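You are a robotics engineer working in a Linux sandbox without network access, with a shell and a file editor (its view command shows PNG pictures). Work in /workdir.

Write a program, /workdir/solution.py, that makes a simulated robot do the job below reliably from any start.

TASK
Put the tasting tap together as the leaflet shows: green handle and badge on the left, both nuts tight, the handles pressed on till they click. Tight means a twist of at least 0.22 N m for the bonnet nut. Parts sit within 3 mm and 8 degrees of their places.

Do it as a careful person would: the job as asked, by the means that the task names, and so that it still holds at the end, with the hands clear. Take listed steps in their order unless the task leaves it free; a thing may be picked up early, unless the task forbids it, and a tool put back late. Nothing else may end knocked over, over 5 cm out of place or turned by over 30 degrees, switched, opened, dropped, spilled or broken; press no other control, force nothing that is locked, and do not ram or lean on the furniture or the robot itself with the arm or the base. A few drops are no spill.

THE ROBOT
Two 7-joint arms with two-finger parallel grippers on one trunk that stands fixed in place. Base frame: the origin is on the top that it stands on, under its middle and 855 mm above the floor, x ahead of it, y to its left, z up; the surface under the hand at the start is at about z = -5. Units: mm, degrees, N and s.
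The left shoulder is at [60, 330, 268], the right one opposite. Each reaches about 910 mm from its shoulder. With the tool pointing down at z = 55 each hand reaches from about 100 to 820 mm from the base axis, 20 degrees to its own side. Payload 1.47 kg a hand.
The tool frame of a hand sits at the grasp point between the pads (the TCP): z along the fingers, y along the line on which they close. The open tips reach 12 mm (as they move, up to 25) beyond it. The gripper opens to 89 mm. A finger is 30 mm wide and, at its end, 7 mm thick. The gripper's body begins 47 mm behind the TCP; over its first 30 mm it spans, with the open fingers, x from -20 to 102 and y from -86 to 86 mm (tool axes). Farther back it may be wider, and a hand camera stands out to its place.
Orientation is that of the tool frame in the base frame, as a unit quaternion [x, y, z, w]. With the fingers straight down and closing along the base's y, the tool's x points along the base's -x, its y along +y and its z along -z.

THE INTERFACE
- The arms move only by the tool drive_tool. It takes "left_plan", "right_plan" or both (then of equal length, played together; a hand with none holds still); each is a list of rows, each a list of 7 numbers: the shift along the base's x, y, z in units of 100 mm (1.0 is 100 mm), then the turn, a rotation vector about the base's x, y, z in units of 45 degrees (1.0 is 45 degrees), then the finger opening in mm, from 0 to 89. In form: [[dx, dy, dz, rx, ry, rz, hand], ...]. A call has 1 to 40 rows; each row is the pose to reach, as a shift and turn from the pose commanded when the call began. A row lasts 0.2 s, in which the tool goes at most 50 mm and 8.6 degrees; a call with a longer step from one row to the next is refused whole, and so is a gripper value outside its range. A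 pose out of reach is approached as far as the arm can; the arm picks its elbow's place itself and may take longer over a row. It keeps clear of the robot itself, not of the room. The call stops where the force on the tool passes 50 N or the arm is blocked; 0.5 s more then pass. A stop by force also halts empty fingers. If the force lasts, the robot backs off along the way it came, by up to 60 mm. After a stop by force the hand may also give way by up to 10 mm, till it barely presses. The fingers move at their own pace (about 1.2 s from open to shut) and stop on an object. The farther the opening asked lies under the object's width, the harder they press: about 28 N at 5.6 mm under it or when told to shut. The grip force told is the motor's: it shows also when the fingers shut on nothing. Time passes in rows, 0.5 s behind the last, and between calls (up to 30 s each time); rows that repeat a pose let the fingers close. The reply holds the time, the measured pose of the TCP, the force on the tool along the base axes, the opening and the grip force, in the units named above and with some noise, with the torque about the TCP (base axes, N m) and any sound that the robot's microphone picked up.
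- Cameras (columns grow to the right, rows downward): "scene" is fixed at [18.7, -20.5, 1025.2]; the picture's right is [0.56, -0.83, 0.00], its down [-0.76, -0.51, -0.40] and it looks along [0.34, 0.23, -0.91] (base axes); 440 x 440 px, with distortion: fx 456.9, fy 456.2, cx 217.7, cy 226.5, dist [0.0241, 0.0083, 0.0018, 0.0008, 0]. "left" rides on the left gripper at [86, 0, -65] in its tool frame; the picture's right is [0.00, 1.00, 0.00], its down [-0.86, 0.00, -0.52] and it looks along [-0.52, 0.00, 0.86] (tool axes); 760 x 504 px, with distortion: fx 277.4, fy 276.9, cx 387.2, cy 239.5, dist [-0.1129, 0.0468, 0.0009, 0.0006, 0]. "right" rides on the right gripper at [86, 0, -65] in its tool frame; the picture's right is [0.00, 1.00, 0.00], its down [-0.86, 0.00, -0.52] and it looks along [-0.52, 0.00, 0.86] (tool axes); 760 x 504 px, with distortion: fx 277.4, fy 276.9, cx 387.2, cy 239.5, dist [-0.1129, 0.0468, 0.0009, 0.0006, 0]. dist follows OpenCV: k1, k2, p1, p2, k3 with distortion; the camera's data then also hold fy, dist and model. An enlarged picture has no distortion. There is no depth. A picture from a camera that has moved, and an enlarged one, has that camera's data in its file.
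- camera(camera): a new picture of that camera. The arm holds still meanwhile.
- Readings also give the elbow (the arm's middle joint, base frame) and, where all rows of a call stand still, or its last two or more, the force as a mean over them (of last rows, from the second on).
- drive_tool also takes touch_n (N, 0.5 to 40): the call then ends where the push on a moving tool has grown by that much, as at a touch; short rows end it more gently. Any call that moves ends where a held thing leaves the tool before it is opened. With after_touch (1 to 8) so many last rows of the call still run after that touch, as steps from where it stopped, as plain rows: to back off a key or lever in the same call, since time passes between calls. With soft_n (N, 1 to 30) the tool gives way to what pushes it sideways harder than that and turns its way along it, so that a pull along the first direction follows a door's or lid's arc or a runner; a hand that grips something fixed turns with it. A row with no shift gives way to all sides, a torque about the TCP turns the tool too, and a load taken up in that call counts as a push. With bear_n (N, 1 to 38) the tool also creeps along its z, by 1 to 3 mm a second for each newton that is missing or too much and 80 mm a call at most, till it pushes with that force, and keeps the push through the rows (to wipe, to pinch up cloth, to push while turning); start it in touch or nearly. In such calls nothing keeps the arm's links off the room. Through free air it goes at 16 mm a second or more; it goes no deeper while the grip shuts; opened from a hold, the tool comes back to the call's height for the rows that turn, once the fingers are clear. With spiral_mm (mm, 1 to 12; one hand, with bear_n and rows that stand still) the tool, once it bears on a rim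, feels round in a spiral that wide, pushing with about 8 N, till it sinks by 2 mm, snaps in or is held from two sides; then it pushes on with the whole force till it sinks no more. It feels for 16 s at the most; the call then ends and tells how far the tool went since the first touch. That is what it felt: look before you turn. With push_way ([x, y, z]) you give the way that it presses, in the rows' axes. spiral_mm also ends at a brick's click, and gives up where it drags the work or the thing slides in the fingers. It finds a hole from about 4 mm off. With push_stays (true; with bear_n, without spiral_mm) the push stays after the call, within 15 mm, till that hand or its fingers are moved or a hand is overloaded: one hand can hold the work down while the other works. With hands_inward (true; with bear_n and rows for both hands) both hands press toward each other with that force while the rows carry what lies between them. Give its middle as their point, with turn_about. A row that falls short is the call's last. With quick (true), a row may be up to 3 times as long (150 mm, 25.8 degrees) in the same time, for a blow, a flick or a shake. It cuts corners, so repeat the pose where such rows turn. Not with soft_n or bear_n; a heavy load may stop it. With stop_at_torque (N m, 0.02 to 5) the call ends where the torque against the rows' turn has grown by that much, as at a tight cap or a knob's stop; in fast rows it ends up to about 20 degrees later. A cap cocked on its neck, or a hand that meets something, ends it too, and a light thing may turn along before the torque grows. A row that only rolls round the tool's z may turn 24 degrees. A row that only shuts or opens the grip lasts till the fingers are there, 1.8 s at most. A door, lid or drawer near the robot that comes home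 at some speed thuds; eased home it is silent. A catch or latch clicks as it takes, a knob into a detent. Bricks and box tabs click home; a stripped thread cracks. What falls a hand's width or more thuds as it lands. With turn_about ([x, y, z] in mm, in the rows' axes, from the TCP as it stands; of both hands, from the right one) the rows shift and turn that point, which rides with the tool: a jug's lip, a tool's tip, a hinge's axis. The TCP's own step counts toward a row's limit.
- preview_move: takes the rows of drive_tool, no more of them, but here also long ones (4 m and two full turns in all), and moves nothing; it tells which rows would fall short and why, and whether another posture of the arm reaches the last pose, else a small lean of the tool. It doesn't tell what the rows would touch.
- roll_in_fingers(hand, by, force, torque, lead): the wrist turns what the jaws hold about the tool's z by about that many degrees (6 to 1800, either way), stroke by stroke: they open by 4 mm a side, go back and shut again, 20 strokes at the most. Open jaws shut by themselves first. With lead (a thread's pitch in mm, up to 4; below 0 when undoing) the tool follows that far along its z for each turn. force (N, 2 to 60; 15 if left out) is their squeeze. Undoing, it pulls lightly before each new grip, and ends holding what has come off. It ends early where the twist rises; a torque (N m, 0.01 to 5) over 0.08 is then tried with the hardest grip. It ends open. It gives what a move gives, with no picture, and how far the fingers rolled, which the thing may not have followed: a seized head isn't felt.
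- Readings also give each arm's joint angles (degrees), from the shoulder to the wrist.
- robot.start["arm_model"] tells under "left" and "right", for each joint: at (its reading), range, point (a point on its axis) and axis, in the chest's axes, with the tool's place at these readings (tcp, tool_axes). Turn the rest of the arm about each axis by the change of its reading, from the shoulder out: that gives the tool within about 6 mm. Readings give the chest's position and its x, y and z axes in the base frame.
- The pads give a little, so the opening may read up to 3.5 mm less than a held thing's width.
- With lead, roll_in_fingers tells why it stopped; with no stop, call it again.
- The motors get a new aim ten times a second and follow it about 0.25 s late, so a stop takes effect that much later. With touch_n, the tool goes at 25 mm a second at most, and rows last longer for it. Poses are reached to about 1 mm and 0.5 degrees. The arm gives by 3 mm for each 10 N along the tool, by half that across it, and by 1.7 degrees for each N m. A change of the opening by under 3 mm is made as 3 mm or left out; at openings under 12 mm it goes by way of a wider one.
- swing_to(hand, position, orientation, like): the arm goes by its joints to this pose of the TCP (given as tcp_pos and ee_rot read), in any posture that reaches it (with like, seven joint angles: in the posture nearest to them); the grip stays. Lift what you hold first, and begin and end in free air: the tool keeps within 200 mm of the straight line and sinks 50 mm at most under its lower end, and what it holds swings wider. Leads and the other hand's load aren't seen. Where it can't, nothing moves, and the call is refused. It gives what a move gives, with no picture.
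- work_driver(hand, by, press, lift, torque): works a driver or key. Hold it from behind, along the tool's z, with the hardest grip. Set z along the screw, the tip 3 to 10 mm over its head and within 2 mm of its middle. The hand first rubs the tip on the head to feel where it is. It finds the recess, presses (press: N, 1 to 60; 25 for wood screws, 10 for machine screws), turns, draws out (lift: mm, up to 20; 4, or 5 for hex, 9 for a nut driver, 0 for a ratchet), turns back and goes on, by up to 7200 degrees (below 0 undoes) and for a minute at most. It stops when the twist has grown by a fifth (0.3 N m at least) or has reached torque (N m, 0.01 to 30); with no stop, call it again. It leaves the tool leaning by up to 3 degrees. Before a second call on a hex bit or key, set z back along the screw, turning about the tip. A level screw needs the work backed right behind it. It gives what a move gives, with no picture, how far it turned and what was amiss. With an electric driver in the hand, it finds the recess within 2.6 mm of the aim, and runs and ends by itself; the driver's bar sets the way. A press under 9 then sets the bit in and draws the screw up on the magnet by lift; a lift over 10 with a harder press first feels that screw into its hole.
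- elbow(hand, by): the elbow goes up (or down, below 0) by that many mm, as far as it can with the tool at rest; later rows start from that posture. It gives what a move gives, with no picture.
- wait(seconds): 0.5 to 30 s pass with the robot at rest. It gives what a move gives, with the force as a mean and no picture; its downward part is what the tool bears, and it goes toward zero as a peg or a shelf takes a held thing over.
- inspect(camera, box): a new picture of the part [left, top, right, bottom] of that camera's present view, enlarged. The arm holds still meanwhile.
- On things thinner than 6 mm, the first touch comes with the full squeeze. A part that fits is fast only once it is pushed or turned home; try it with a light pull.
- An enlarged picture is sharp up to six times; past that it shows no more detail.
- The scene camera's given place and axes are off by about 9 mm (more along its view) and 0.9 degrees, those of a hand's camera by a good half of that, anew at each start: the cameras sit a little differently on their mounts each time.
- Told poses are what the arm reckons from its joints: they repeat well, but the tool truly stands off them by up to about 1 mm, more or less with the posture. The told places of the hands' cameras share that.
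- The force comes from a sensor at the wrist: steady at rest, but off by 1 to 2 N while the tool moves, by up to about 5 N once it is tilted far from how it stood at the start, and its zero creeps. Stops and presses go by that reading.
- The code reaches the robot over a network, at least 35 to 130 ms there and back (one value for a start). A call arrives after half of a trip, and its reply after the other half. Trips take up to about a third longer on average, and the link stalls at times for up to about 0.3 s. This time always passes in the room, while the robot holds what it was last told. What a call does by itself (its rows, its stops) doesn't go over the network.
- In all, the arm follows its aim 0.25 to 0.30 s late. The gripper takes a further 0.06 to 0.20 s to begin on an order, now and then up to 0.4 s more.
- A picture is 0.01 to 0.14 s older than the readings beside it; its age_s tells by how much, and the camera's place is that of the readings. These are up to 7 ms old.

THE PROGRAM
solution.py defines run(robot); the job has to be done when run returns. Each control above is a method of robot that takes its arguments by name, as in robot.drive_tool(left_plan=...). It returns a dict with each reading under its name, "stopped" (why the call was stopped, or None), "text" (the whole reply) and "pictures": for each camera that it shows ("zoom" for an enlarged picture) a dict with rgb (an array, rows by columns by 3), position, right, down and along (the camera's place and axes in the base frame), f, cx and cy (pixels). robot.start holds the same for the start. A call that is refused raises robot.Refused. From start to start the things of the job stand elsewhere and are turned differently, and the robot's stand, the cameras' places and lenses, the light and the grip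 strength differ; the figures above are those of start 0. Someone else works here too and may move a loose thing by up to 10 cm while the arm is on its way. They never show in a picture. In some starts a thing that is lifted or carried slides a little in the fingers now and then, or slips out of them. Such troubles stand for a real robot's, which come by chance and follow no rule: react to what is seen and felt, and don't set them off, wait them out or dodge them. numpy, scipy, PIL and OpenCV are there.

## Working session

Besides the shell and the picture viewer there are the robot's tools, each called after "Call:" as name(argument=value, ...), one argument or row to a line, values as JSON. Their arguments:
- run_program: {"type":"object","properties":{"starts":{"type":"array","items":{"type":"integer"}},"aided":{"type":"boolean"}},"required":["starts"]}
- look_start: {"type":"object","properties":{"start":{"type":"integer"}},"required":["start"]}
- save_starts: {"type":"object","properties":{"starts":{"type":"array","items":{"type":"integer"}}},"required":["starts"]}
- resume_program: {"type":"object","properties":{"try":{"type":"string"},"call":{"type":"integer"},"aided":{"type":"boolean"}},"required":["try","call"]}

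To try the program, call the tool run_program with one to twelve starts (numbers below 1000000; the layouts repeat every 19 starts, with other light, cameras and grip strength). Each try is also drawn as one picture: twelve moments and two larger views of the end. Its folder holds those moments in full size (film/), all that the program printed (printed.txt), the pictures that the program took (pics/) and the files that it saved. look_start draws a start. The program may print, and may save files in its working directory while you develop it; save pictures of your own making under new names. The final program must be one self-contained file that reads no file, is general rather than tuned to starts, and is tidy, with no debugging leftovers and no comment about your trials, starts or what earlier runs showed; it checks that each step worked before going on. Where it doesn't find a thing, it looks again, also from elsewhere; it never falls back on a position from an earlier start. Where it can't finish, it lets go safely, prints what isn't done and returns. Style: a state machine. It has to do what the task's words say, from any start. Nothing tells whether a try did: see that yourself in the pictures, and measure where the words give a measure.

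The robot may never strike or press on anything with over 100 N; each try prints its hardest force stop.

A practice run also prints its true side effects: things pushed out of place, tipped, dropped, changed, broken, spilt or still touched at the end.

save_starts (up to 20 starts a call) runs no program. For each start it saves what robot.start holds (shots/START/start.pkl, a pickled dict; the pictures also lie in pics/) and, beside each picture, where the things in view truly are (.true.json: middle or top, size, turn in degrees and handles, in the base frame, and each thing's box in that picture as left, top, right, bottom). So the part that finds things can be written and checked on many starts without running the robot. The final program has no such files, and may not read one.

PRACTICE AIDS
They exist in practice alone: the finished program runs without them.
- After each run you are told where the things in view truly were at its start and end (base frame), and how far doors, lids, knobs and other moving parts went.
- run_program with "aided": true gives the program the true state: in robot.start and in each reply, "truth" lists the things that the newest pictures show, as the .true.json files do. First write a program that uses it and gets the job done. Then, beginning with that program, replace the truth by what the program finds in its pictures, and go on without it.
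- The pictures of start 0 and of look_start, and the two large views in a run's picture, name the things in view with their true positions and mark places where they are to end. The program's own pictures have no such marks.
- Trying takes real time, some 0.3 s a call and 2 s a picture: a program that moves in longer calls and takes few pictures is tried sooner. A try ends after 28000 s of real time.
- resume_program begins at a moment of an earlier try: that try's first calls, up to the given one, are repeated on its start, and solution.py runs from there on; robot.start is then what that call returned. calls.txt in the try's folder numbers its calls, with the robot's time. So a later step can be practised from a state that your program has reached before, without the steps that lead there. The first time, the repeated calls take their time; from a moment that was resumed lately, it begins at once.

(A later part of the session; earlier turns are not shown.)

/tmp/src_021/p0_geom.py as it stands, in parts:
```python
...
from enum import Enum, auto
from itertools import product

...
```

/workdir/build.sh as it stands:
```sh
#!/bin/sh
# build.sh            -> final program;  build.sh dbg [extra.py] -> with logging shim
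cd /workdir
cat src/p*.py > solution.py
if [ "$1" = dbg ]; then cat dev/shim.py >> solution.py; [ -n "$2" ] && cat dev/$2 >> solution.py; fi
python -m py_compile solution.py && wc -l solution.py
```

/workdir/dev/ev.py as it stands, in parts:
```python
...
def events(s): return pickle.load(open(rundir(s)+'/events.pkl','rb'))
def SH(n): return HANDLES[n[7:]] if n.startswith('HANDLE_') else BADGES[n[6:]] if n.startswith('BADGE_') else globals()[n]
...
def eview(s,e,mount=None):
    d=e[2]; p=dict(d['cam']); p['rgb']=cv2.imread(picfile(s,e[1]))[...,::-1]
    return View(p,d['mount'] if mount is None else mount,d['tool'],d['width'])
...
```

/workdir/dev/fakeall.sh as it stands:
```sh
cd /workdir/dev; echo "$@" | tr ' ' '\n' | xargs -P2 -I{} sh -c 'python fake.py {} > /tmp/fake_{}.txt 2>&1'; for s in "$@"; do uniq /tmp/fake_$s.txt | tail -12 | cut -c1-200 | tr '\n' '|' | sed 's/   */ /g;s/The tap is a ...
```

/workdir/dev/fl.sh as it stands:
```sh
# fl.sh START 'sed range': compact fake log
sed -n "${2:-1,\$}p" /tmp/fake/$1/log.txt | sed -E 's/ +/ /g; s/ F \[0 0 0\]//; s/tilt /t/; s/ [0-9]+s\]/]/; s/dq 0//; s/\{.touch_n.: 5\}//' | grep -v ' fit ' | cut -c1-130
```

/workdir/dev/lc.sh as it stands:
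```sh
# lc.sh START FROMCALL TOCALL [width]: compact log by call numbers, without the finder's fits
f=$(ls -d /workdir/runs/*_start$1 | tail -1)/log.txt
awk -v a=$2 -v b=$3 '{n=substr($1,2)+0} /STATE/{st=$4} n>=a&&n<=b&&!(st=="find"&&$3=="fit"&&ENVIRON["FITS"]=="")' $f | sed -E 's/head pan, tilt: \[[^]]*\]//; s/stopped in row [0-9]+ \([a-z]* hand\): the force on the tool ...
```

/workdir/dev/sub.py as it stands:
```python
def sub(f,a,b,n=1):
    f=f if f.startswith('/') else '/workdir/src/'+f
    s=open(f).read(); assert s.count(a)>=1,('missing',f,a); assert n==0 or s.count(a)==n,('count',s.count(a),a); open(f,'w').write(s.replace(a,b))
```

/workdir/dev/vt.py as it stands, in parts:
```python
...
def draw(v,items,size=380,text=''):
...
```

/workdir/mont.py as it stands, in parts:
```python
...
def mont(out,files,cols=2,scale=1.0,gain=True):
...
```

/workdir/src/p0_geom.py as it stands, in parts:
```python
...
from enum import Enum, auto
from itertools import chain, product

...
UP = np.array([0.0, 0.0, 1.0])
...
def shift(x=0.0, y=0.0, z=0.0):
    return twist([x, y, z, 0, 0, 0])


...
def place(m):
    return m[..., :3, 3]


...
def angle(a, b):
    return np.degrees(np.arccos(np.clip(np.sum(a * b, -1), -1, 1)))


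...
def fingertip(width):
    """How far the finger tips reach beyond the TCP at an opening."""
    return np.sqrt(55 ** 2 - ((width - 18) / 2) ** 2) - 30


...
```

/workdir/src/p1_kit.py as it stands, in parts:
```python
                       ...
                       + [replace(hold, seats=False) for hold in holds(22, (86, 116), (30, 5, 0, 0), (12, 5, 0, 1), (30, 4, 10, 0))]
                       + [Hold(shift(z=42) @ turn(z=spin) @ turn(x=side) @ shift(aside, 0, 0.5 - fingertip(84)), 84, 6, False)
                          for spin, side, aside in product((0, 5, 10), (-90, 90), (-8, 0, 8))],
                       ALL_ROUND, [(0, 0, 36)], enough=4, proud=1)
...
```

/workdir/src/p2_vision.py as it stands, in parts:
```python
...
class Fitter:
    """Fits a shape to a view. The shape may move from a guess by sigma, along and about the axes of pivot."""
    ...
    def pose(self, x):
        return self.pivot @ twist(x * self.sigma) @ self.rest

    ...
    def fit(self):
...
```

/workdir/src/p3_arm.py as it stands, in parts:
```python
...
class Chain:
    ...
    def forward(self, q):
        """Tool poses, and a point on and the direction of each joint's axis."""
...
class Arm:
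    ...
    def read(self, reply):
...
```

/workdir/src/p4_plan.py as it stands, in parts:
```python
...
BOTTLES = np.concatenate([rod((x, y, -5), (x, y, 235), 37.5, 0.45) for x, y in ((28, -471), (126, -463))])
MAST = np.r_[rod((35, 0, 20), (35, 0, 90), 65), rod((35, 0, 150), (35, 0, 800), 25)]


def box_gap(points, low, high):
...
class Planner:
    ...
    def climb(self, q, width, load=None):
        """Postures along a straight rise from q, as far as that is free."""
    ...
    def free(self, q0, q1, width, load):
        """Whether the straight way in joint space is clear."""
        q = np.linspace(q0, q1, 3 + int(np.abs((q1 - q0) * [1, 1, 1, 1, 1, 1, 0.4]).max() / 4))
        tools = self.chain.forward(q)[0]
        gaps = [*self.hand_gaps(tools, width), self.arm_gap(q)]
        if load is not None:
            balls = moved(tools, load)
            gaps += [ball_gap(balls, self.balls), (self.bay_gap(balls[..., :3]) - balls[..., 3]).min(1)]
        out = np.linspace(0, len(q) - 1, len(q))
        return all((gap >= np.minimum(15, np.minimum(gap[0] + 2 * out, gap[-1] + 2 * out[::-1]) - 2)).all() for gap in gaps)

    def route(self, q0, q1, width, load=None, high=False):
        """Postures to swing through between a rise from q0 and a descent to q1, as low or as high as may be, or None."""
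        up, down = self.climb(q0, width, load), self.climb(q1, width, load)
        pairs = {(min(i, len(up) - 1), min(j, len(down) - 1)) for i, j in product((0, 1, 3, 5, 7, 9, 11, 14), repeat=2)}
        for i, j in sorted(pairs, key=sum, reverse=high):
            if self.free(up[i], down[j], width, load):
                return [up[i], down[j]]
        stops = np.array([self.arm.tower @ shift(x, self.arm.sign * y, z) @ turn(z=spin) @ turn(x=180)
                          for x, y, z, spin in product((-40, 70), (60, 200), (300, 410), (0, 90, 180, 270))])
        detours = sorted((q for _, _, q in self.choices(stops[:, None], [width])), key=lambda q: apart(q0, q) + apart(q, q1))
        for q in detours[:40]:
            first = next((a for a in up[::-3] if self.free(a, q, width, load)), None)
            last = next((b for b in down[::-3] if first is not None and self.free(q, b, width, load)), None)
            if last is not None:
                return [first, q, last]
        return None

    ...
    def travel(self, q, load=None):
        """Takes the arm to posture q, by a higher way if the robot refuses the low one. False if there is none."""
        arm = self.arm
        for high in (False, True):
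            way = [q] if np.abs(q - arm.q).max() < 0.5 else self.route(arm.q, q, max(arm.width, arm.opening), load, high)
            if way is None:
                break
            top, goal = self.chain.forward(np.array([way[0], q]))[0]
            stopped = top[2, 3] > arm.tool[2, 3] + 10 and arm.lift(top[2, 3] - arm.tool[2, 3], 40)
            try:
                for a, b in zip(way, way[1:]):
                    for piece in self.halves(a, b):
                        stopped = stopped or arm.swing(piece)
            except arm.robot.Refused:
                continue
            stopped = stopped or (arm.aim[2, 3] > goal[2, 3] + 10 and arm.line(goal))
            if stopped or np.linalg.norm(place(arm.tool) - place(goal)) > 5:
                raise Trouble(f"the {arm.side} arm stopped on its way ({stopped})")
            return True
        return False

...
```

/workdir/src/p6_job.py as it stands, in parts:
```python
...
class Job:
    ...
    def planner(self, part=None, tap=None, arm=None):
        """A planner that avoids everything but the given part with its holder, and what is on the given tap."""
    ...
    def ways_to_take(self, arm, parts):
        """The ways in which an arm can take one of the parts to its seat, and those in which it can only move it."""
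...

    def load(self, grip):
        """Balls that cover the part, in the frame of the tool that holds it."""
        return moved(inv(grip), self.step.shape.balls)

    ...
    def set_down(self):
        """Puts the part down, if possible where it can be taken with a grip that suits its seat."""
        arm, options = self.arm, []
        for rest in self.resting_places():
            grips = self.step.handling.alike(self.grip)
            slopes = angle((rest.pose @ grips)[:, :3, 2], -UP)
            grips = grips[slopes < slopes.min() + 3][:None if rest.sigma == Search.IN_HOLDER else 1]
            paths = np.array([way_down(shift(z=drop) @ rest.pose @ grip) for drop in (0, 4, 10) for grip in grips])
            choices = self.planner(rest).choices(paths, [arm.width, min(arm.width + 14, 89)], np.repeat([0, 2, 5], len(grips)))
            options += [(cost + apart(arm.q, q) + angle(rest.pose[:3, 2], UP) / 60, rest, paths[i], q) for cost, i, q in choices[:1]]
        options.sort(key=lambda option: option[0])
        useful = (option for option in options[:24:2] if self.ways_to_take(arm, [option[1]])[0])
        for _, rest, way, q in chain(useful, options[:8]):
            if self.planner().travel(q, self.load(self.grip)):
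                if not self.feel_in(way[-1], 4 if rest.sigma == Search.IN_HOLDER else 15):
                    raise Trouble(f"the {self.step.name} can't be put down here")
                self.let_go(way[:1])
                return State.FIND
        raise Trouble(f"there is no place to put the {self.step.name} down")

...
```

```bash
cd /workdir && python - <<'EOF'
exec(open('dev/sub.py').read())
sub('p1_kit.py','''shift(aside, 0, 0.5 - fingertip(84)), 84, 6, False)
                          for spin, side, aside in product((0, 5, 10), (-90, 90), (-8, 0, 8))],''','''shift(aside, 0, bite - fingertip(84)), 84, 6 - bite, False)
                          for spin, side, aside, bite in product((0, 7.5), (-90, 90), (-7, 0, 7), (1, -1, -3))],''')
s=open('src/p6_job.py').read()
i=s.index('        options.sort(key=lambda option: option[0])'); j=s.index('            if self.planner().travel(q, self.load(self.grip)):\n                if not self.feel_in')
s=s[:i]+'''        options = sorted(options, key=lambda option: option[0])[:24:2]
        for _, rest, way, q in sorted(options, key=lambda option: option[0] + self.prospect(option[1])):
'''+s[j:]
open('src/p6_job.py','w').write(s)
sub('p6_job.py','''    def load(self, grip):''','''    def prospect(self, part):
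        """The cost of taking a part to its seat with the arm at work."""
        return min((take.cost for take in self.ways_to_take(self.arm, [part])[0]), default=50)

    def load(self, grip):''')
EOF
sh dev/fakeall.sh 15 9; sh dev/fl.sh 15 | grep -A75 'STATE find green handle' | grep -v 'drive' | head -24; sh dev/fl.sh 9 | grep -A25 'STATE set_down white handle' | grep -v drive | head -16
```

```text
15: HIDDEN insert white handle NUT 0.0|OK| robot 694 s, cpu 75 s, calls 446|
9: OK| robot 689 s, cpu 64 s, calls 440|
[335] STATE find green handle
[336] swing r (20.0,-280.0,400.0 t0.0@41 x@-90) q [ 25 -23 0 110 0 93 109] w 22.0  
[338] STATE approach green handle
[340] swing r (61.1,-313.1,155.9 t14.5@26 x@7) q [ 78 -3 -58 128 -6 68 10] w 89.0  
[341] swing r (54.8,-359.1,100.2 t18.7@60 x@57) q [104 7 -87 137 -9 55 -40] w 89.0  
[342] swing r (65.0,-398.3,114.8 t22.8@96 x@108) q [ 131 17 -115 146 -11 43 -89] w 89.0  
[343] STATE grasp green handle
[353] STATE carry green handle
[355] STATE set_down green handle
[356] swing r (10.2,-315.7,53.5 t14.1@57 x@88) q [109 -5 -86 147 -19 46 -54] w 84  
[357] swing r (-26.0,-236.7,96.8 t10.3@3 x@69) q [ 89 -17 -57 148 -12 51 -32] w 84  
[358] swing r (-86.5,-174.0,248.7 t8.5@-122 x@29) q [ 48 -40 1 149 3 63 12] w 84  
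[362] cpu 42
[362] STATE find green handle
[363] swing r (20.0,-280.0,400.0 t0.0@41 x@-90) q [ 25 -23 0 110 0 93 109] w 89.0  
[365] STATE approach green handle
[367] swing r (-111.4,-140.2,190.4 t41.0@120 x@-60) q [ 77 -5 1 132 -29 85 144] w 46.5  
[368] STATE grasp green handle
[378] STATE carry green handle
[382] swing r (-120.6,-19.0,219.8 t5.8@-136 x@-77) q [ 77 -13 -7 133 -4 55 145] w 26.5  
[383] swing r (-34.7,39.9,362.0 t45.0@-105 x@-105) q [ 77 -21 -15 133 20 26 146] w 26.5  
[384] STATE insert green handle
[391] STATE check green handle
[393] STATE press green handle
[393] STATE set_down white handle
[395] swing r (-117.4,-129.9,191.2 t0.0@-113 x@120) q [ 60 -38 0 154 0 63 -53] w 22  
[399] cpu 29
[399] STATE find white handle
[401] swing r (20.0,-280.0,400.0 t0.0@35 x@-90) q [ 16 -38 0 120 0 98 114] w 36.0  
[403] STATE approach white handle
[405] swing r (-88.6,-179.8,100.4 t41.0@-60 x@-60) q [ 18 -32 0 173 51 57 49] w 46.5  
[405] STATE grasp white handle
[415] STATE carry white handle
[419] swing r (-30.0,-75.8,362.0 t45.0@-90 x@90) q [ 35 -47 0 147 41 54 -65] w 26.5  
[420] STATE insert white handle
```

```bash
cd /workdir && python - <<'EOF'
exec(open('dev/sub.py').read())
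sub('p4_plan.py','''    def route(self, q0, q1, width, load=None, high=False):
        """Postures to swing through between a rise from q0 and a descent to q1, as low or as high as may be, or None."""
        up, down = self.climb(q0, width, load), self.climb(q1, width, load)
''','''    def route(self, q0, q1, width, load=None, level=LEVELS[0]):
        """Postures to swing through between a rise from q0 and a descent to q1, near a level if that is free, or None."""
        up, down = self.climb(q0, width, load), self.climb(q1, width, load)
        off_up, off_down = (np.abs(self.chain.forward(np.array(ladder))[0][:, 2, 3] - level) for ladder in (up, down))
''')
sub('p4_plan.py','sorted(pairs, key=sum, reverse=high)','sorted(pairs, key=lambda pair: off_up[pair[0]] + off_down[pair[1]])')
sub('p4_plan.py','for high in (False, True):','for level in LEVELS:')
sub('p4_plan.py','load, high)','load, level)')
sub('p4_plan.py','np.minimum(15, np.minimum(gap[0]','np.minimum(18, np.minimum(gap[0]')
sub('p4_plan.py','''(35, 0, 800), 25)]
''','''(35, 0, 800), 25)]
LEVELS = (240, 470)     # heights at which the hand travels by choice
''')
EOF
cat > dev/held.py <<'EOF'
# held.py STARTS : refit the pictures of held parts with the present model
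exec(open('/workdir/dev/ev.py').read())
SIG=((0.5, 0.4, 0.5, 0.2, 0.2, 0.2), (3, 0.5, 4, 1, 1.5, 1),(5, 1, 6, 4, 12, 4))
for s in sys.argv[1:]:
    s=int(s); seen=set()
    for e in events(s):
        if e[0]=='fit' and e[2]['state']=='carry' and e[1] not in seen and (os.environ.get('S','') in e[2]['shape']):
            seen.add(e[1]); d=e[2]; v=eview(s,e); o=f"{s} {e[1]} {d['shape'][:8]:8} lean {angle(d['tool'][:3,0],d['guess'][:3,2])-90:4.0f}"
            for sg in SIG:
                f=Fitter(v,SH(d['shape']),d['guess'],sg,d['tool']@shift(z=18)).fit(); dd=(place(f.pose)-place(d['guess']))@d['tool'][:3,:3]
                o+=f" | {f.score:.2f} {dd[0]:4.1f} {dd[1]:4.1f} {dd[2]:4.1f} t{angle(f.pose[:3,2],d['guess'][:3,2]):.1f}"
            print(o)
EOF
python dev/held.py 46 42 43
```

```text
46 66 GRID     lean  -14 | 0.77 -0.6 -0.1  0.3 t0.2 | 0.80 -0.6 -0.1  0.3 t0.3 | 0.80 -0.6 -0.1  0.3 t0.3
46 101 LEVER    lean   -0 | 0.72 -0.2  0.2  0.2 t0.1 | 0.73 -0.2  0.2 -0.1 t0.4 | 0.73 -0.2  0.2 -0.2 t0.4
46 131 LEVER    lean   -0 | 0.78 -0.3 -0.3  0.1 t0.2 | 0.79 -0.2 -0.3 -0.3 t0.6 | 0.79 -0.2 -0.3 -0.4 t0.6
46 162 RING     lean   -0 | 0.84  0.4 -0.2  0.7 t0.0 | 0.86  0.1 -0.2  0.9 t0.4 | 0.86  0.1 -0.2  0.9 t0.4
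46 192 RING     lean  -10 | 0.86 -0.6 -0.2  0.5 t0.1 | 0.89 -0.7 -0.2  0.7 t0.5 | 0.89 -0.7 -0.2  0.7 t0.6
46 227 NUT      lean    0 | 0.90 -0.0  0.7 -0.5 t0.1 | 0.92  0.1  0.7 -0.6 t0.2 | 0.93  0.1  0.7 -0.6 t0.2
46 273 NUT      lean  -12 | 0.87  0.3 -0.6 -0.4 t0.3 | 0.90  0.3 -0.7 -0.4 t0.9 | 0.92  0.3 -0.7 -0.4 t0.9
46 318 BADGE_gr lean   -0 | 0.79 -0.7  0.2  0.2 t0.1 | 0.81 -0.7  0.0  0.3 t0.7 | 0.84 -0.7  0.0  0.3 t0.3
46 350 BADGE_wh lean    0 | 0.75 -0.1  0.5  0.7 t0.3 | 0.83 -0.3  0.5  0.7 t0.7 | 0.85 -0.3  0.6  0.7 t0.7
46 380 HANDLE_g lean  -86 | 0.78  0.7  0.9  0.2 t0.4 | 0.83  0.8  0.9  0.1 t0.4 | 0.84  0.8  0.9  0.1 t0.4
46 425 HANDLE_w lean  -58 | 0.65 -0.3  0.4  1.5 t0.2 | 0.77 -0.6  0.4  1.8 t0.3 | 0.78 -0.6  0.4  1.8 t0.3
42 66 GRID     lean  -14 | 0.75 -0.9 -0.1  0.5 t0.1 | 0.77 -0.7 -0.5  0.5 t0.3 | 0.79 -0.9 -0.1  0.5 t0.1
42 101 LEVER    lean   -0 | 0.82 -0.0 -0.1  0.6 t0.2 | 0.84  0.0 -0.2  0.4 t0.4 | 0.85  0.0 -0.2  0.3 t0.4
42 131 LEVER    lean   -0 | 0.81  0.1 -0.9  0.2 t0.2 | 0.83  0.3 -0.9 -0.5 t0.7 | 0.85  0.3 -0.9 -0.5 t0.7
42 161 RING     lean   10 | 0.81 -0.4 -0.4  0.6 t0.0 | 0.84 -0.9 -0.4  1.1 t0.3 | 0.84 -1.0 -0.4  1.2 t0.4
42 190 RING     lean  -10 | 0.80 -0.3 -0.2  1.0 t0.1 | 0.84 -0.4 -0.2  1.2 t0.4 | 0.85 -0.4 -0.2  1.2 t0.5
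42 225 NUT      lean    0 | 0.94  0.5 -0.1  0.1 t0.2 | 0.96  0.6 -0.0  0.0 t0.4 | 0.96  0.6 -0.0  0.0 t0.4
42 279 NUT      lean   12 | 0.92  0.2 -0.2 -0.6 t0.2 | 0.94  0.2 -0.1 -0.6 t0.4 | 0.94  0.1 -0.1 -0.6 t0.4
42 333 NUT      lean   -0 | 0.93  0.1  0.0 -0.4 t0.1 | 0.94  0.2  0.1 -0.4 t0.3 | 0.94  0.2  0.1 -0.4 t0.3
42 376 BADGE_gr lean    0 | 0.80 -0.3 -0.2 -0.1 t0.0 | 0.80 -0.3 -0.1  0.0 t0.2 | 0.73 -0.2 -0.3 -0.1 t0.6
42 411 BADGE_wh lean   -0 | 0.86 -0.3 -0.1  0.2 t0.3 | 0.88 -0.5 -0.0  0.2 t0.7 | 0.90 -8.2 -0.0 -0.7 t11.8
42 443 HANDLE_g lean    0 | 0.89 -0.5  0.2  1.2 t0.1 | 0.94 -0.6  0.2  1.3 t0.1 | 0.95 -0.6  0.2  1.3 t0.1
42 482 HANDLE_w lean    0 | 0.77 -0.7 -0.5  1.4 t0.3 | 0.89 -0.8 -0.5  1.7 t0.5 | 0.89 -0.8 -0.5  1.7 t0.5
43 66 GRID     lean  -14 | 0.69 -0.1 -0.2  0.4 t0.1 | 0.71 -0.1 -0.2  0.4 t0.1 | 0.71 -0.1 -0.1  0.4 t0.2
43 101 LEVER    lean   -0 | 0.84 -0.5 -0.2  0.6 t0.3 | 0.87 -0.5 -0.3  0.6 t0.4 | 0.88 -0.5 -0.3  0.5 t0.4
43 131 LEVER    lean   -0 | 0.83 -0.3 -0.1  0.2 t0.2 | 0.84 -0.1 -0.1 -0.2 t0.5 | 0.84 -0.1 -0.1 -0.3 t0.5
43 160 RING     lean   20 | 0.81 -0.3 -0.2  0.5 t0.1 | 0.83 -1.0 -0.2  1.2 t0.1 | 0.83 -1.1 -0.2  1.2 t0.1
43 190 RING     lean  -20 | 0.94  0.0  0.4  0.6 t0.1 | 0.96  0.0  0.4  0.6 t0.4 | 0.96  0.0  0.3  0.6 t0.5
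43 243 NUT      lean    0 | 0.92  0.3 -0.0  0.1 t0.1 | 0.93  0.3 -0.0  0.0 t0.2 | 0.93  0.3 -0.0  0.0 t0.2
43 286 NUT      lean   -0 | 0.83  0.2  0.5 -0.2 t0.2 | 0.85  0.3  0.3 -0.3 t0.8 | 0.85  0.3  0.3 -0.3 t0.8
43 328 BADGE_gr lean    0 | 0.75 -0.3 -0.1  0.3 t0.0 | 0.77 -0.3  0.0  0.4 t0.1 | 0.75 -0.3  0.1  0.4 t0.2
43 340 BADGE_gr lean    0 | 0.76 -0.0 -0.1 -0.4 t0.1 | 0.77 -0.1 -0.2 -0.5 t0.1 | 0.78 -0.1 -0.2 -0.5 t0.2
43 372 BADGE_wh lean    0 | 0.77 -0.5  0.2  0.3 t0.2 | 0.83 -1.2  0.0  0.4 t1.0 | 0.83 -1.2 -0.0  0.4 t1.0
43 383 BADGE_wh lean   -8 | 0.79  0.3 -0.2  0.5 t0.1 | 0.85  1.0 -0.4 -0.6 t0.3 | 0.80  4.5 -0.3  1.0 t6.1
43 415 HANDLE_g lean   58 | 0.77  0.2 -0.1  0.1 t0.2 | 0.77 -0.1 -0.1  0.6 t0.8 | 0.78 -0.0 -0.1  0.6 t0.8
43 452 HANDLE_g lean  -72 | 0.80 -0.1  0.1  0.9 t0.1 | 0.82 -0.2  0.0  1.0 t0.1 | 0.82 -0.2  0.0  1.0 t0.1
43 456 HANDLE_g lean  -72 | 0.82  0.2 -0.2  0.8 t0.2 | 0.84  0.2 -0.2  0.8 t0.2 | 0.84  0.2 -0.2  0.8 t0.2
43 460 HANDLE_g lean  -72 | 0.73 -0.6  0.3  0.7 t0.2 | 0.76 -0.7  0.3  0.8 t0.2 | 0.76 -0.7  0.3  0.8 t0.2
43 498 HANDLE_w lean    0 | 0.64 -1.3  0.2  1.9 t0.3 | 0.82 -1.5  0.2  2.1 t0.3 | 0.82 -1.5  0.2  2.1 t0.3
```

```bash
cd /workdir && python - <<'EOF'
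exec(open('dev/sub.py').read())
sub('p6_job.py','''(0.5, 0.4, 0.5, 0.2, 0.2, 0.2), (3, 0.5, 4, 1, 1.5, 1),
                          (5, 1, 6, 4, 12, 4), pivot=arm.tool @ shift(z=18))''','''(3, 0.5, 4, 0.4, 0.8, 0.4), (5, 1, 6, 4, 12, 4),
                          pivot=arm.tool @ shift(z=18))''')
sub('p0_geom.py','import chain, product','import product')
EOF
grep -n "chain(" src/*.py; sh dev/fakeall.sh 1 15 && ./build.sh dbg && cp -r src /tmp/src_022
```

```text
1: HIDDEN insert green handle NUT 0.0|OK| robot 665 s, cpu 35 s, calls 435|
15: HIDDEN insert white handle NUT 0.0|OK| robot 715 s, cpu 82 s, calls 459|
1596 solution.py
```

Call:
run_program(
  starts=[38,45,47,53,40,49],
  aided=true,
)

```text
start 38: the program ran to its end; ended at 827 s after 470 calls; force stops 0; side effects: none; picture: runs/022_start38/film.png
truly, at the start (base frame, mm): drip grid middle [430.0, 403.0, 15.0], turned -86.0 degrees; tap lever middle [326.0, 452.0, 37.0], turned -86.0 degrees; seal ring middle [242.0, 446.0, 15.0], turned -86.0 degrees; tap badge middle [460.0, -76.0, 32.0], turned -86.0 degrees; tap lever middle [332.0, 362.0, 37.0], turned -86.0 degrees; seal ring middle [247.0, 356.0, 15.0], turned -86.0 degrees; tap badge middle [455.0, 9.0, 32.0], turned -86.0 degrees; bonnet nut middle [301.0, -11.0, 10.0], turned -118.0 degrees; tap handle middle [360.0, -82.0, 42.0], turned -86.0 degrees; bonnet nut middle [287.0, -103.0, 10.0], turned -176.0 degrees; tap handle middle [355.0, 2.0, 42.0], turned -86.0 degrees; tap leaflet middle [597.0, 374.0, 124.0], turned -86.0 degrees; tap tower middle [354.0, 173.0, 102.0], turned -86.0 degrees; crown cap middle [413.0, -295.0, 264.0], turned -72.0 degrees; crown cap middle [510.0, -281.0, 264.0], turned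 -48.0 degrees; blue work board middle [349.0, 172.0, 8.0], turned -86.0 degrees
truly, at the end (base frame, mm): drip grid middle [299.0, 170.0, 27.0], turned -87.0 degrees; seal ring middle [321.0, 228.0, 195.0], turned -145.0 degrees; tap badge middle [412.0, 203.0, 222.0], turned -86.0 degrees; tap lever middle [327.0, 112.0, 197.0], turned -147.0 degrees; seal ring middle [328.0, 113.0, 195.0], turned -86.0 degrees; tap badge middle [415.0, 149.0, 222.0], turned -86.0 degrees; bonnet nut middle [320.0, 228.0, 192.0], turned -61.0 degrees; tap handle middle [320.0, 229.0, 259.0], turned 19.0 degrees; bonnet nut middle [328.0, 113.0, 192.0], turned 163.0 degrees; tap handle middle [327.0, 112.0, 259.0], turned -71.0 degrees; crown cap middle [413.0, -295.0, 264.0], turned -72.0 degrees; crown cap middle [510.0, -281.0, 264.0], turned -48.0 degrees; crown cap middle [450.0, -428.0, 264.0], turned -94.0 degrees; crown cap middle [540.0, -400.0, 264.0], turned -108.0 degrees; crown cap middle [620.0, -345.0, 264.0], turned -74.0 degrees; ring pull middle [304.0, -354.0, 155.0], turned to -0.0 degrees (shut 0.0, open 85.0)
truly, parts that move: right curtain slides from 0 (shut) to 806 (open) mm: 644.6 at the start, 644.6 to 644.6 on the way, 644.6 at the end; ring pull turns from 0 (shut) to 85 (open) degrees: -0 at the start, -0 to -0 on the way, -0 at the end
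The tap is assembled.

start 45: the program ran to its end; ended at 1060 s after 645 calls; force stops 0; side effects: none; picture: runs/022_start45/film.png
truly, at the start (base frame, mm): drip grid middle [381.0, 452.0, 17.0], turned -81.0 degrees; tap lever middle [273.0, 490.0, 39.0], turned -81.0 degrees; seal ring middle [189.0, 476.0, 17.0], turned -81.0 degrees; tap badge middle [458.0, -22.0, 34.0], turned -81.0 degrees; tap lever middle [288.0, 401.0, 39.0], turned -81.0 degrees; seal ring middle [204.0, 387.0, 17.0], turned -81.0 degrees; tap badge middle [444.0, 62.0, 34.0], turned -81.0 degrees; bonnet nut middle [273.0, 60.0, 12.0], turned 39.0 degrees; tap handle middle [357.0, -62.0, 13.0], turned 58.0 degrees; bonnet nut middle [295.0, -94.0, 12.0], turned -84.0 degrees; tap handle middle [365.0, 72.0, 13.0], turned -167.0 degrees; crown cap middle [570.0, -336.0, 266.0], turned -103.0 degrees; crown cap middle [482.0, -373.0, 266.0], turned -89.0 degrees; crown cap middle [644.0, -274.0, 266.0], turned -69.0 degrees; crown cap middle [528.0, -221.0, 266.0], turned -43.0 degrees; crown cap middle [433.0, -245.0, 266.0], turned -67.0 degrees
truly, at the end (base frame, mm): drip grid middle [273.0, 207.0, 29.0], turned -81.0 degrees; tap lever middle [290.0, 268.0, 199.0], turned -124.0 degrees; tap badge middle [384.0, 252.0, 224.0], turned 99.0 degrees; tap lever middle [307.0, 153.0, 199.0], turned -95.0 degrees; tap badge middle [410.0, 14.0, 6.0], turned 159.0 degrees; bonnet nut middle [290.0, 268.0, 194.0], turned 22.0 degrees; tap handle middle [357.0, -62.0, 13.0], turned 58.0 degrees; bonnet nut middle [308.0, 154.0, 194.0], turned -15.0 degrees; tap handle middle [365.0, 73.0, 13.0], turned -167.0 degrees; ring pull middle [330.0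, -314.0, 156.0], turned to -0.0 degrees (shut 0.0, open 85.0); beer bottle middle [433.0, -245.0, 130.0], turned -67.0 degrees; beer bottle middle [528.0, -221.0, 130.0], turned -43.0 degrees; tap tower middle [328.0, 216.0, 104.0], turned -81.0 degrees; right curtain middle [45.0, 780.0, 352.0], slid to 644.6 (shut 0.0, open 806.0); wheat beer can middle [331.0, -314.0, 76.0], turned -93.0 degrees; tap leaflet middle [577.0, 373.0, 125.0], turned -80.0 degrees
truly, parts that move: ring pull turns from 0 (shut) to 85 (open) degrees: -0 at the start, -0 to -0 on the way, -0 at the end; right curtain slides from 0 (shut) to 806 (open) mm: 644.6 at the start, 644.6 to 644.6 on the way, 644.6 at the end
SURVEY: the right arm finds no way to its lookout
INSERT: the white badge doesn't go in
INSERT: the white badge doesn't go in
INSERT: the white badge doesn't go in
INSERT: the white badge doesn't go in
APPROACH: the white badge is out of reach
CHECK: the white badge isn't on its seat
APPROACH: the white badge is out of reach
APPROACH: the white badge is out of reach
APPROACH: the white badge is out of reach
APPROACH: the white badge is out of reach
APPROACH: the white badge is out of reach
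APPROACH: the white badge is out of reach
Not done: white badge, green handle, white handle

start 47: the program ran to its end; ended at 345 s after 384 calls; force stops 0; side effects: none; picture: runs/022_start47/film.png
truly, at the start (base frame, mm): drip grid middle [451.0, 237.0, 18.0], turned -97.0 degrees; tap lever middle [358.0, 304.0, 40.0], turned -97.0 degrees; seal ring middle [274.0, 315.0, 18.0], turned -97.0 degrees; tap badge middle [390.0, -239.0, 35.0], turned -97.0 degrees; tap lever middle [347.0, 215.0, 40.0], turned -97.0 degrees; seal ring middle [263.0, 226.0, 18.0], turned -97.0 degrees; tap badge middle [400.0, -155.0, 35.0], turned -97.0 degrees; bonnet nut middle [207.0, -130.0, 13.0], turned -97.0 degrees; tap handle middle [326.0, -246.0, 15.0], turned 8.0 degrees; bonnet nut middle [197.0, -279.0, 13.0], turned -110.0 degrees; tap handle middle [313.0, -116.0, 15.0], turned 18.0 degrees; tap tower middle [333.0, 25.0, 105.0], turned -97.0 degrees; crown cap middle [399.0, -450.0, 267.0], turned -59.0 degrees; blue work board middle [328.0, 26.0, 11.0], turned -97.0 degrees; crown cap middle [301.0, -446.0, 267.0], turned -83.0 degrees; tap leaflet middle [609.0, 176.0, 127.0], turned -97.0 degrees
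truly, at the end (base frame, mm): drip grid middle [396.0, 129.0, 40.0], turned -84.0 degrees; tap lever middle [358.0, 304.0, 40.0], turned -97.0 degrees; seal ring middle [274.0, 315.0, 18.0], turned -97.0 degrees; tap badge middle [390.0, -239.0, 35.0], turned -97.0 degrees; tap lever middle [347.0, 215.0, 40.0], turned -97.0 degrees; seal ring middle [263.0, 226.0, 18.0], turned -97.0 degrees; tap badge middle [400.0, -155.0, 35.0], turned -97.0 degrees; bonnet nut middle [207.0, -130.0, 13.0], turned -97.0 degrees; tap handle middle [327.0, -250.0, 14.0], turned -69.0 degrees; bonnet nut middle [197.0, -279.0, 13.0], turned -110.0 degrees; tap handle middle [314.0, -119.0, 14.0], turned -59.0 degrees; crown cap middle [301.0, -446.0, 267.0], turned -83.0 degrees; crown cap middle [399.0, -450.0, 267.0], turned -59.0 degrees; crown cap middle [312.0, -582.0, 267.0], turned -105.0 degrees; crown cap middle [407.0, -572.0, 267.0], turned -119.0 degrees; crown cap middle [495.0, -533.0, 267.0], turned -85.0 degrees
truly, parts that move: right curtain slides from 0 (shut) to 806 (open) mm: 644.6 at the start, 644.6 to 644.6 on the way, 644.6 at the end
CARRY: the left arm stopped on its way (stopped (left hand): the held thing left the tool; the commanded pose is now the measured one)
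APPROACH: the drip grid is out of reach
APPROACH: the drip grid is out of reach
APPROACH: the drip grid is out of reach
APPROACH: the drip grid is out of reach
APPROACH: the drip grid is out of reach
APPROACH: the drip grid is out of reach
APPROACH: the drip grid is out of reach
APPROACH: the drip grid is out of reach
APPROACH: the drip grid is out of reach
APPROACH: the drip grid is out of reach
APPROACH: the drip grid is out of reach
APPROACH: the drip grid is out of reach
Not done: drip grid, left lever, right lever, left seal ring, right seal ring, left bonnet nut, right bonnet nut, green badge, white badge, green handle, white handle

start 53: the program ran to its end; ended at 1402 s after 932 calls; force stops 0; side effects: none; picture: runs/022_start53/film.png
truly, at the start (base frame, mm): drip grid middle [397.0, 325.0, 15.0], turned -85.0 degrees; tap lever middle [293.0, 370.0, 37.0], turned -85.0 degrees; seal ring middle [208.0, 362.0, 15.0], turned -85.0 degrees; tap badge middle [443.0, -153.0, 32.0], turned -85.0 degrees; tap lever middle [301.0, 281.0, 37.0], turned -85.0 degrees; seal ring middle [217.0, 273.0, 15.0], turned -85.0 degrees; tap badge middle [435.0, -68.0, 32.0], turned -85.0 degrees; bonnet nut middle [280.0, -64.0, 10.0], turned 151.0 degrees; tap handle middle [431.0, -312.0, 2.0], turned 102.0 degrees; bonnet nut middle [278.0, -226.0, 10.0], turned -69.0 degrees; tap handle middle [349.0, -64.0, 11.0], turned -74.0 degrees; tap tower middle [329.0, 93.0, 102.0], turned -85.0 degrees; crown cap middle [402.0, -373.0, 264.0], turned -71.0 degrees; crown cap middle [499.0, -356.0, 264.0], turned -47.0 degrees; blue work board middle [324.0, 92.0, 8.0], turned -85.0 degrees; tap leaflet middle [584.0, 304.0, 123.0], turned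 -84.0 degrees
truly, at the end (base frame, mm): drip grid middle [274.0, 87.0, 27.0], turned -85.0 degrees; tap lever middle [294.0, 147.0, 197.0], turned -144.0 degrees; tap badge middle [386.0, 125.0, 222.0], turned -84.0 degrees; tap lever middle [305.0, 31.0, 197.0], turned -159.0 degrees; tap badge middle [391.0, 71.0, 222.0], turned -84.0 degrees; bonnet nut middle [294.0, 147.0, 192.0], turned 176.0 degrees; tap handle middle [294.0, 147.0, 259.0], turned -132.0 degrees; bonnet nut middle [305.0, 32.0, 192.0], turned 1.0 degrees; tap handle middle [353.0, -63.0, 11.0], turned 3.0 degrees; crown cap middle [402.0, -374.0, 264.0], turned -71.0 degrees; crown cap middle [499.0, -356.0, 264.0], turned -47.0 degrees; crown cap middle [443.0, -505.0, 264.0], turned -93.0 degrees; crown cap middle [533.0, -474.0, 264.0], turned -107.0 degrees; crown cap middle [610.0, -416.0, 264.0], turned -73.0 degrees; ring pull middle [295.0, -435.0, 154.0], turned to -0.0 degrees (shut 0.0, open 85.0); beer bottle middle [402.0, -374.0, 128.0], turned -71.0 degrees
truly, parts that move: right curtain slides from 0 (shut) to 806 (open) mm: 644.6 at the start, 644.6 to 644.6 on the way, 644.6 at the end; ring pull turns from 0 (shut) to 85 (open) degrees: -0 at the start, -0 to -0 on the way, -0 at the end
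GRASP: the drip grid is no longer where it was
FIND: the white handle isn't found
CHECK: the white handle isn't on its seat
FIND: the white handle isn't found
CHECK: the white handle isn't on its seat
FIND: the white handle isn't found
CHECK: the white handle isn't on its seat
FIND: the white handle isn't found
CHECK: the white handle isn't on its seat
FIND: the white handle isn't found
CHECK: the white handle isn't on its seat
FIND: the white handle isn't found
CHECK: the white handle isn't on its seat
FIND: the white handle isn't found
Not done: white handle

start 40: the program ran to its end; ended at 1042 s after 610 calls; force stops 0; side effects: none; picture: runs/022_start40/film.png
truly, at the start (base frame, mm): drip grid middle [382.0, 314.0, 21.0], turned -89.0 degrees; tap lever middle [281.0, 368.0, 43.0], turned -89.0 degrees; seal ring middle [196.0, 367.0, 21.0], turned -89.0 degrees; tap badge middle [387.0, -166.0, 38.0], turned -89.0 degrees; tap lever middle [282.0, 278.0, 43.0], turned -89.0 degrees; seal ring middle [197.0, 277.0, 21.0], turned -89.0 degrees; tap badge middle [386.0, -81.0, 38.0], turned -89.0 degrees; bonnet nut middle [221.0, -62.0, 16.0], turned 122.0 degrees; tap handle middle [328.0, -157.0, 17.0], turned 34.0 degrees; bonnet nut middle [215.0, -265.0, 12.0], turned -176.0 degrees; tap handle middle [322.0, -69.0, 17.0], turned -23.0 degrees; tap tower middle [294.0, 88.0, 108.0], turned -89.0 degrees; tap leaflet middle [547.0, 276.0, 129.0], turned -89.0 degrees; crown cap middle [425.0, -374.0, 270.0], turned -51.0 degrees; blue work board middle [289.0, 88.0, 14.0], turned -89.0 degrees
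truly, at the end (base frame, mm): drip grid middle [238.0, 86.0, 33.0], turned -89.0 degrees; tap lever middle [263.0, 145.0, 203.0], turned -134.0 degrees; seal ring middle [264.0, 29.0, 201.0], turned -63.0 degrees; tap badge middle [354.0, 115.0, 228.0], turned 90.0 degrees; tap lever middle [264.0, 29.0, 203.0], turned -89.0 degrees; tap badge middle [355.0, 61.0, 228.0], turned -89.0 degrees; bonnet nut middle [264.0, 145.0, 198.0], turned 147.0 degrees; tap handle middle [263.0, 145.0, 265.0], turned -117.0 degrees; bonnet nut middle [265.0, 29.0, 198.0], turned 13.0 degrees; tap handle middle [264.0, 29.0, 265.0], turned -78.0 degrees; beer bottle middle [328.0, -383.0, 134.0], turned -75.0 degrees; beer bottle middle [425.0, -374.0, 134.0], turned -51.0 degrees; tap leaflet middle [547.0, 276.0, 129.0], turned -89.0 degrees; tap tower middle [294.0, 88.0, 108.0], turned -89.0 degrees; right curtain middle [99.0, 689.0, 356.0], slid to 644.6 (shut 0.0, open 806.0); wheat beer can middle [217.0, -435.0, 80.0], turned -101.0 degrees
truly, parts that move: right curtain slides from 0 (shut) to 806 (open) mm: 644.6 at the start, 644.6 to 644.6 on the way, 644.6 at the end; ring pull turns from 0 (shut) to 85 (open) degrees: -0 at the start, -0 to -0 on the way, -0 at the end
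GRASP: the right bonnet nut is no longer where it was
GRASP: the right bonnet nut is no longer where it was
INSERT: the green badge doesn't go in
INSERT: the green badge doesn't go in
INSERT: the green badge doesn't go in
INSERT: the green badge doesn't go in
SET_DOWN: the green badge can't be put down here
The tap is assembled.

start 49: the program ran to its end; ended at 815 s after 479 calls; force stops 0; side effects: none; picture: runs/022_start49/film.png
truly, at the start (base frame, mm): drip grid middle [442.0, 321.0, 22.0], turned -83.0 degrees; tap lever middle [336.0, 364.0, 44.0], turned -83.0 degrees; seal ring middle [252.0, 354.0, 22.0], turned -83.0 degrees; tap badge middle [499.0, -156.0, 39.0], turned -83.0 degrees; tap lever middle [347.0, 274.0, 44.0], turned -83.0 degrees; seal ring middle [263.0, 264.0, 22.0], turned -83.0 degrees; tap badge middle [489.0, -71.0, 39.0], turned -83.0 degrees; bonnet nut middle [295.0, -94.0, 17.0], turned -83.0 degrees; tap handle middle [480.0, -262.0, 15.0], turned -23.0 degrees; bonnet nut middle [382.0, -224.0, 17.0], turned -40.0 degrees; tap handle middle [390.0, -83.0, 49.0], turned -83.0 degrees; tap tower middle [379.0, 87.0, 109.0], turned -83.0 degrees; crown cap middle [464.0, -377.0, 271.0], turned -69.0 degrees; crown cap middle [560.0, -358.0, 271.0], turned -45.0 degrees; blue work board middle [375.0, 86.0, 15.0], turned -83.0 degrees; beer bottle middle [464.0, -377.0, 135.0], turned -69.0 degrees
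truly, at the end (base frame, mm): drip grid middle [325.0, 80.0, 34.0], turned -83.0 degrees; tap lever middle [343.0, 141.0, 204.0], turned -143.0 degrees; seal ring middle [357.0, 26.0, 202.0], turned -175.0 degrees; tap badge middle [436.0, 120.0, 229.0], turned -83.0 degrees; tap lever middle [356.0, 25.0, 204.0], turned -144.0 degrees; tap badge middle [442.0, 67.0, 229.0], turned -83.0 degrees; bonnet nut middle [343.0, 141.0, 199.0], turned -71.0 degrees; tap handle middle [343.0, 141.0, 266.0], turned -106.0 degrees; bonnet nut middle [357.0, 26.0, 199.0], turned -48.0 degrees; tap handle middle [356.0, 25.0, 266.0], turned -83.0 degrees; crown cap middle [464.0, -377.0, 271.0], turned -69.0 degrees; crown cap middle [560.0, -358.0, 271.0], turned -45.0 degrees; ring pull middle [358.0, -442.0, 161.0], turned to -0.0 degrees (shut 0.0, open 85.0); beer bottle middle [464.0, -377.0, 135.0], turned -69.0 degrees; beer bottle middle [560.0, -358.0, 135.0], turned -45.0 degrees; tap tower middle [380.0, 87.0, 109.0], turned -83.0 degrees
truly, parts that move: ring pull turns from 0 (shut) to 85 (open) degrees: -0 at the start, -0 to -0 on the way, -0 at the end; right curtain slides from 0 (shut) to 806 (open) mm: 644.6 at the start, 644.6 to 644.6 on the way, 644.6 at the end; ring pull turns from 0 (shut) to 85 (open) degrees: -0 at the start, -0 to -0 on the way, -0 at the end; ring pull turns from 0 (shut) to 85 (open) degrees: -0 at the start, -0 to -0 on the way, -0 at the end
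The tap is assembled.
```

```bash
cd /workdir; grep -n "TROUBLE" runs/022_start45/log.txt runs/022_start40/log.txt | cut -c1-130 | head -16; n=$(grep -m1 'STATE grasp white badge' runs/022_start45/log.txt | sed -E 's/\[([0-9]+).*/\1/'); sh dev/lc.sh 45 $n $((n+42)) 200
```

```text
runs/022_start45/log.txt:3:[6 6s] TROUBLE survey drip grid Trouble('the right arm finds no way to its lookout')
runs/022_start45/log.txt:542:[442 770s] TROUBLE insert white badge Trouble("the white badge doesn't go in")
runs/022_start45/log.txt:557:[453 799s] TROUBLE insert white badge Trouble("the white badge doesn't go in")
runs/022_start45/log.txt:572:[464 828s] TROUBLE insert white badge Trouble("the white badge doesn't go in")
runs/022_start45/log.txt:587:[475 857s] TROUBLE insert white badge Trouble("the white badge doesn't go in")
runs/022_start45/log.txt:691:[523 918s] TROUBLE approach white badge Trouble('the white badge is out of reach')
runs/022_start45/log.txt:704:[533 939s] TROUBLE check white badge Trouble("the white badge isn't on its seat")
runs/022_start45/log.txt:737:[544 949s] TROUBLE approach white badge Trouble('the white badge is out of reach')
runs/022_start45/log.txt:769:[555 960s] TROUBLE approach white badge Trouble('the white badge is out of reach')
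runs/022_start45/log.txt:808:[571 986s] TROUBLE approach white badge Trouble('the white badge is out of reach')
runs/022_start45/log.txt:846:[587 993s] TROUBLE approach white badge Trouble('the white badge is out of reach')
runs/022_start45/log.txt:880:[602 1005s] TROUBLE approach white badge Trouble('the white badge is out of reach')
runs/022_start45/log.txt:974:[642 1046s] TROUBLE approach white badge Trouble('the white badge is out of reach')
runs/022_start40/log.txt:356:[298 506s] TROUBLE grasp right bonnet nut Trouble('the right bonnet nut is no longer where it was')
runs/022_start40/log.txt:403:[321 537s] TROUBLE grasp right bonnet nut Trouble('the right bonnet nut is no longer where it was')
runs/022_start40/log.txt:544:[408 721s] TROUBLE insert green badge Trouble("the green badge doesn't go in")
[422] drive r (92.2,-168.4,131.5 t0.2@176 x@-89) F [0.3 0.4 1.3] w 28.1 
[422] grasp white badge
[424] fit BADGE_white (92.0,-168.5,0.2 t0.0@-132 x@1) [-0.1 -0.5 -0.1] e0.97 c1.00 s0.96
[424] fit BADGE_white (92.0,-168.5,0.2 t0.0@-148 x@1) [-0. -0.5 -0.1] e0.97 c1.00 s0.97
[425] drive r (92.3,-168.2,95.9 t0.2@176 x@-89) w 28.1 T 
[427] fit BADGE_white (91.9,-168.5,-0.1 t0.1@-99 x@1) [-0.1 0. -0.3] e0.95 c0.95 s0.93
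[427] fit BADGE_white (91.9,-168.5,-0.1 t0.1@-102 x@1) [-0.1 0. -0.3] e0.95 c0.95 s0.93
[428] drive r (91.6,-169.1,60.1 t0.2@176 x@-89) w 28.1 T 
[429] drive r (91.7,-169.0,60.1 t0.2@176 x@-89) F [0.2 0.4 1.] w 7.9 
[430] drive r (91.8,-169.1,60.1 t0.2@176 x@-89) w 7.9 
[431] drive r (92.3,-168.3,95.5 t0.2@176 x@-89) w 7.9 
[432] drive r (92.1,-168.4,131.0 t0.2@176 x@-89) w 7.9 
[432] carry white badge
[434] fit BADGE_white (92.3,-167.4,68.9 t0.7@-113 x@1) [-0. 0.4 -1.4] e0.86 c0.62 s0.81
[434] fit BADGE_white (92.0,-160.0,69.7 t11.3@-90 x@1) [-0.3 7.9 -0.7] e0.94 c0.62 s0.89
[435] drive r (91.5,-168.9,279.8 t0.2@86 x@-89) w 7.9 
[436] swing r (59.4,-30.0,287.5 t11.5@-91 x@90) w 7.9 dq 1 
[436] insert white badge
[438] fit SLOT (59.7,-27.1,190.0 t0.0@-47 x@-0) [-0.3 -0.1 0.] e0.59 c1.00 s0.59
[439] fit BADGE_white (59.6,-26.5,228.8 t0.1@-121 x@-0) [-0.3 -0.1 2.7] e0.92 c0.57 s0.86
[439] fit BADGE_white (57.3,-26.5,228.9 t2.3@3 x@-0) [-2.5 -0.2 2.8] e0.81 c0.56 s0.74
[440] drive r (59.4,-30.1,285.2 t11.4@-90 x@90) w 7.9 T 
[441] drive r (60.0,-31.0,262.9 t11.6@-92 x@90) F [-0.1 -0.2 1.7] w 7.9 T TOUCH
[442] drive r (60.0,-31.0,262.9 t11.6@-92 x@90) F [0.1 -0.3 1.6] w 7.9 T TOUCH
[442] TROUBLE insert white badge Trouble("the white badge doesn't go in")
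[442] recover white badge
[443] drive r (59.5,-31.1,322.4 t11.3@-90 x@90) w 7.9 
[443] carry white badge
[445] fit BADGE_white (59.3,-27.9,261.6 t0.3@8 x@-0) [-0.4 -0.3 -2.5] e0.88 c0.57 s0.82
[445] fit BADGE_white (59.4,-19.8,262.4 t11.6@-89 x@-0) [-0.3 7.9 -1.7] e0.89 c0.62 s0.84
[446] swing r (59.8,-30.6,286.7 t11.3@-93 x@90) w 7.9 dq 1 
[446] insert white badge
[448] fit SLOT (59.6,-26.4,190.0 t0.0@-47 x@-0) [-0.4 0.6 0.] e0.61 c1.00 s0.61
[449] fit BADGE_white (60.1,-26.1,228.0 t0.3@-179 x@-0) [0.2 1.1 2.] e0.90 c0.57 s0.84
[449] fit BADGE_white (60.0,-26.1,228.0 t0.3@-178 x@-0) [0.2 1.1 2.] e0.91 c0.57 s0.85
[450] drive r (59.0,-31.3,284.9 t11.3@-93 x@90) w 7.9 T 
[451] drive r (59.4,-30.8,262.8 t11.3@-93 x@90) F [0. -0.1 1.6] w 7.9 T TOUCH
[452] drive r (59.4,-30.8,262.8 t11.3@-93 x@90) F [0.2 -0.2 1.5] w 7.9 T TOUCH
[453] drive r (59.7,-29.6,262.8 t11.3@-92 x@92) F [0.3 -5.5 11.2] w 7.9 {'bear_n': 10, 'push_way': [0, 0, -1], 'spiral_mm': 3} the right tool went since the first touch: [0.0, 1.3, 0.1]
[453] TROUBLE insert white badge Trouble("the white badge doesn't go in")
[453] recover white badge
[454] drive r (57.1,-27.8,315.9 t11.2@-91 x@91) w 7.9 
[454] carry white badge
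[456] fit BADGE_white (57.0,-25.0,255.1 t0.3@74 x@1) [-0.1 -1.3 -1.3] e0.93 c0.58 s0.88
[456] fit BADGE_white (56.5,-25.0,255.1 t0.4@41 x@-0) [-0.6 -1.3 -1.3] e0.93 c0.58 s0.87
[457] swing r (60.8,-30.2,287.6 t11.4@-92 x@90) w 7.9 dq 2 
[457] insert white badge
[459] fit SLOT (59.9,-26.5,190.0 t0.0@-47 x@-0) [-0.1 0.5 0.] e0.62 c1.00 s0.62
[460] fit BADGE_white (60.4,-26.5,227.2 t0.2@126 x@0) [0.2 0.7 1.1] e0.94 c0.58 s0.88
[460] fit BADGE_white (60.3,-26.5,227.2 t0.1@118 x@-0) [0.1 0.7 1.1] e0.95 c0.57 s0.90
[461] drive r (60.4,-29.9,285.5 t11.2@-92 x@90) F [0. 0.2 1.] w 7.9 T 
[462] drive r (60.1,-30.3,262.7 t11.2@-92 x@90) F [-0.2 -0.2 1.9] w 7.9 T TOUCH
[463] drive r (60.0,-30.5,262.6 t11.2@-92 x@90) F [0. -0.4 1.8] w 7.9 T TOUCH
[464] drive r (60.2,-27.8,263.1 t11.5@-92 x@91) F [-2.2 -3. 9.] w 7.9 {'bear_n': 10, 'push_way': [0, 0, -1], 'spiral_mm': 3} the right tool went since the first touch: [-0.1, 2.6, 0.4]
[464] TROUBLE insert white badge Trouble("the white badge doesn't go in")
[464] recover white badge
```

```bash
cd /workdir && cat > /tmp/t.py <<'EOF'
exec(open('/workdir/dev/ev.py').read())
if os.path.exists('/tmp/a.png'): os.remove('/tmp/a.png')
ims=[]
def first(s,st,sh,k=0): return [e for e in events(s) if e[0]=='fit' and e[2]['state']==st and sh in e[2]['shape']][k]
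for s,e in ((45,first(45,'carry','BADGE_w')),(40,first(40,'carry','BADGE_g')),(38,first(38,'insert','BADGE_g')),(49,first(49,'carry','BADGE_w'))):
    v=eview(s,e); ims.append(draw(v,[(SH(e[2]['shape']),e[2]['pose'])],420,f"{s} {e[1]} e{e[2]['edges']:.2f}"))
for s,sh in ((45,'BADGE_w'),(40,'BADGE_g')):
    es=[e for e in events(s) if e[0]=='fit' and sh in e[2]['shape'] and angle(e[2]['pose'][:3,2],UP)>60]
    if es: e=max(es,key=lambda e:e[2]['edges']); ims.append(draw(eview(s,e),[(SH(e[2]['shape']),e[2]['pose'])],420,f"{s} {e[1]} e{e[2]['edges']:.2f}"))
mont('/tmp/a.png',ims,3,1,False)
EOF
python /tmp/t.py
```

```text
(no output)
```

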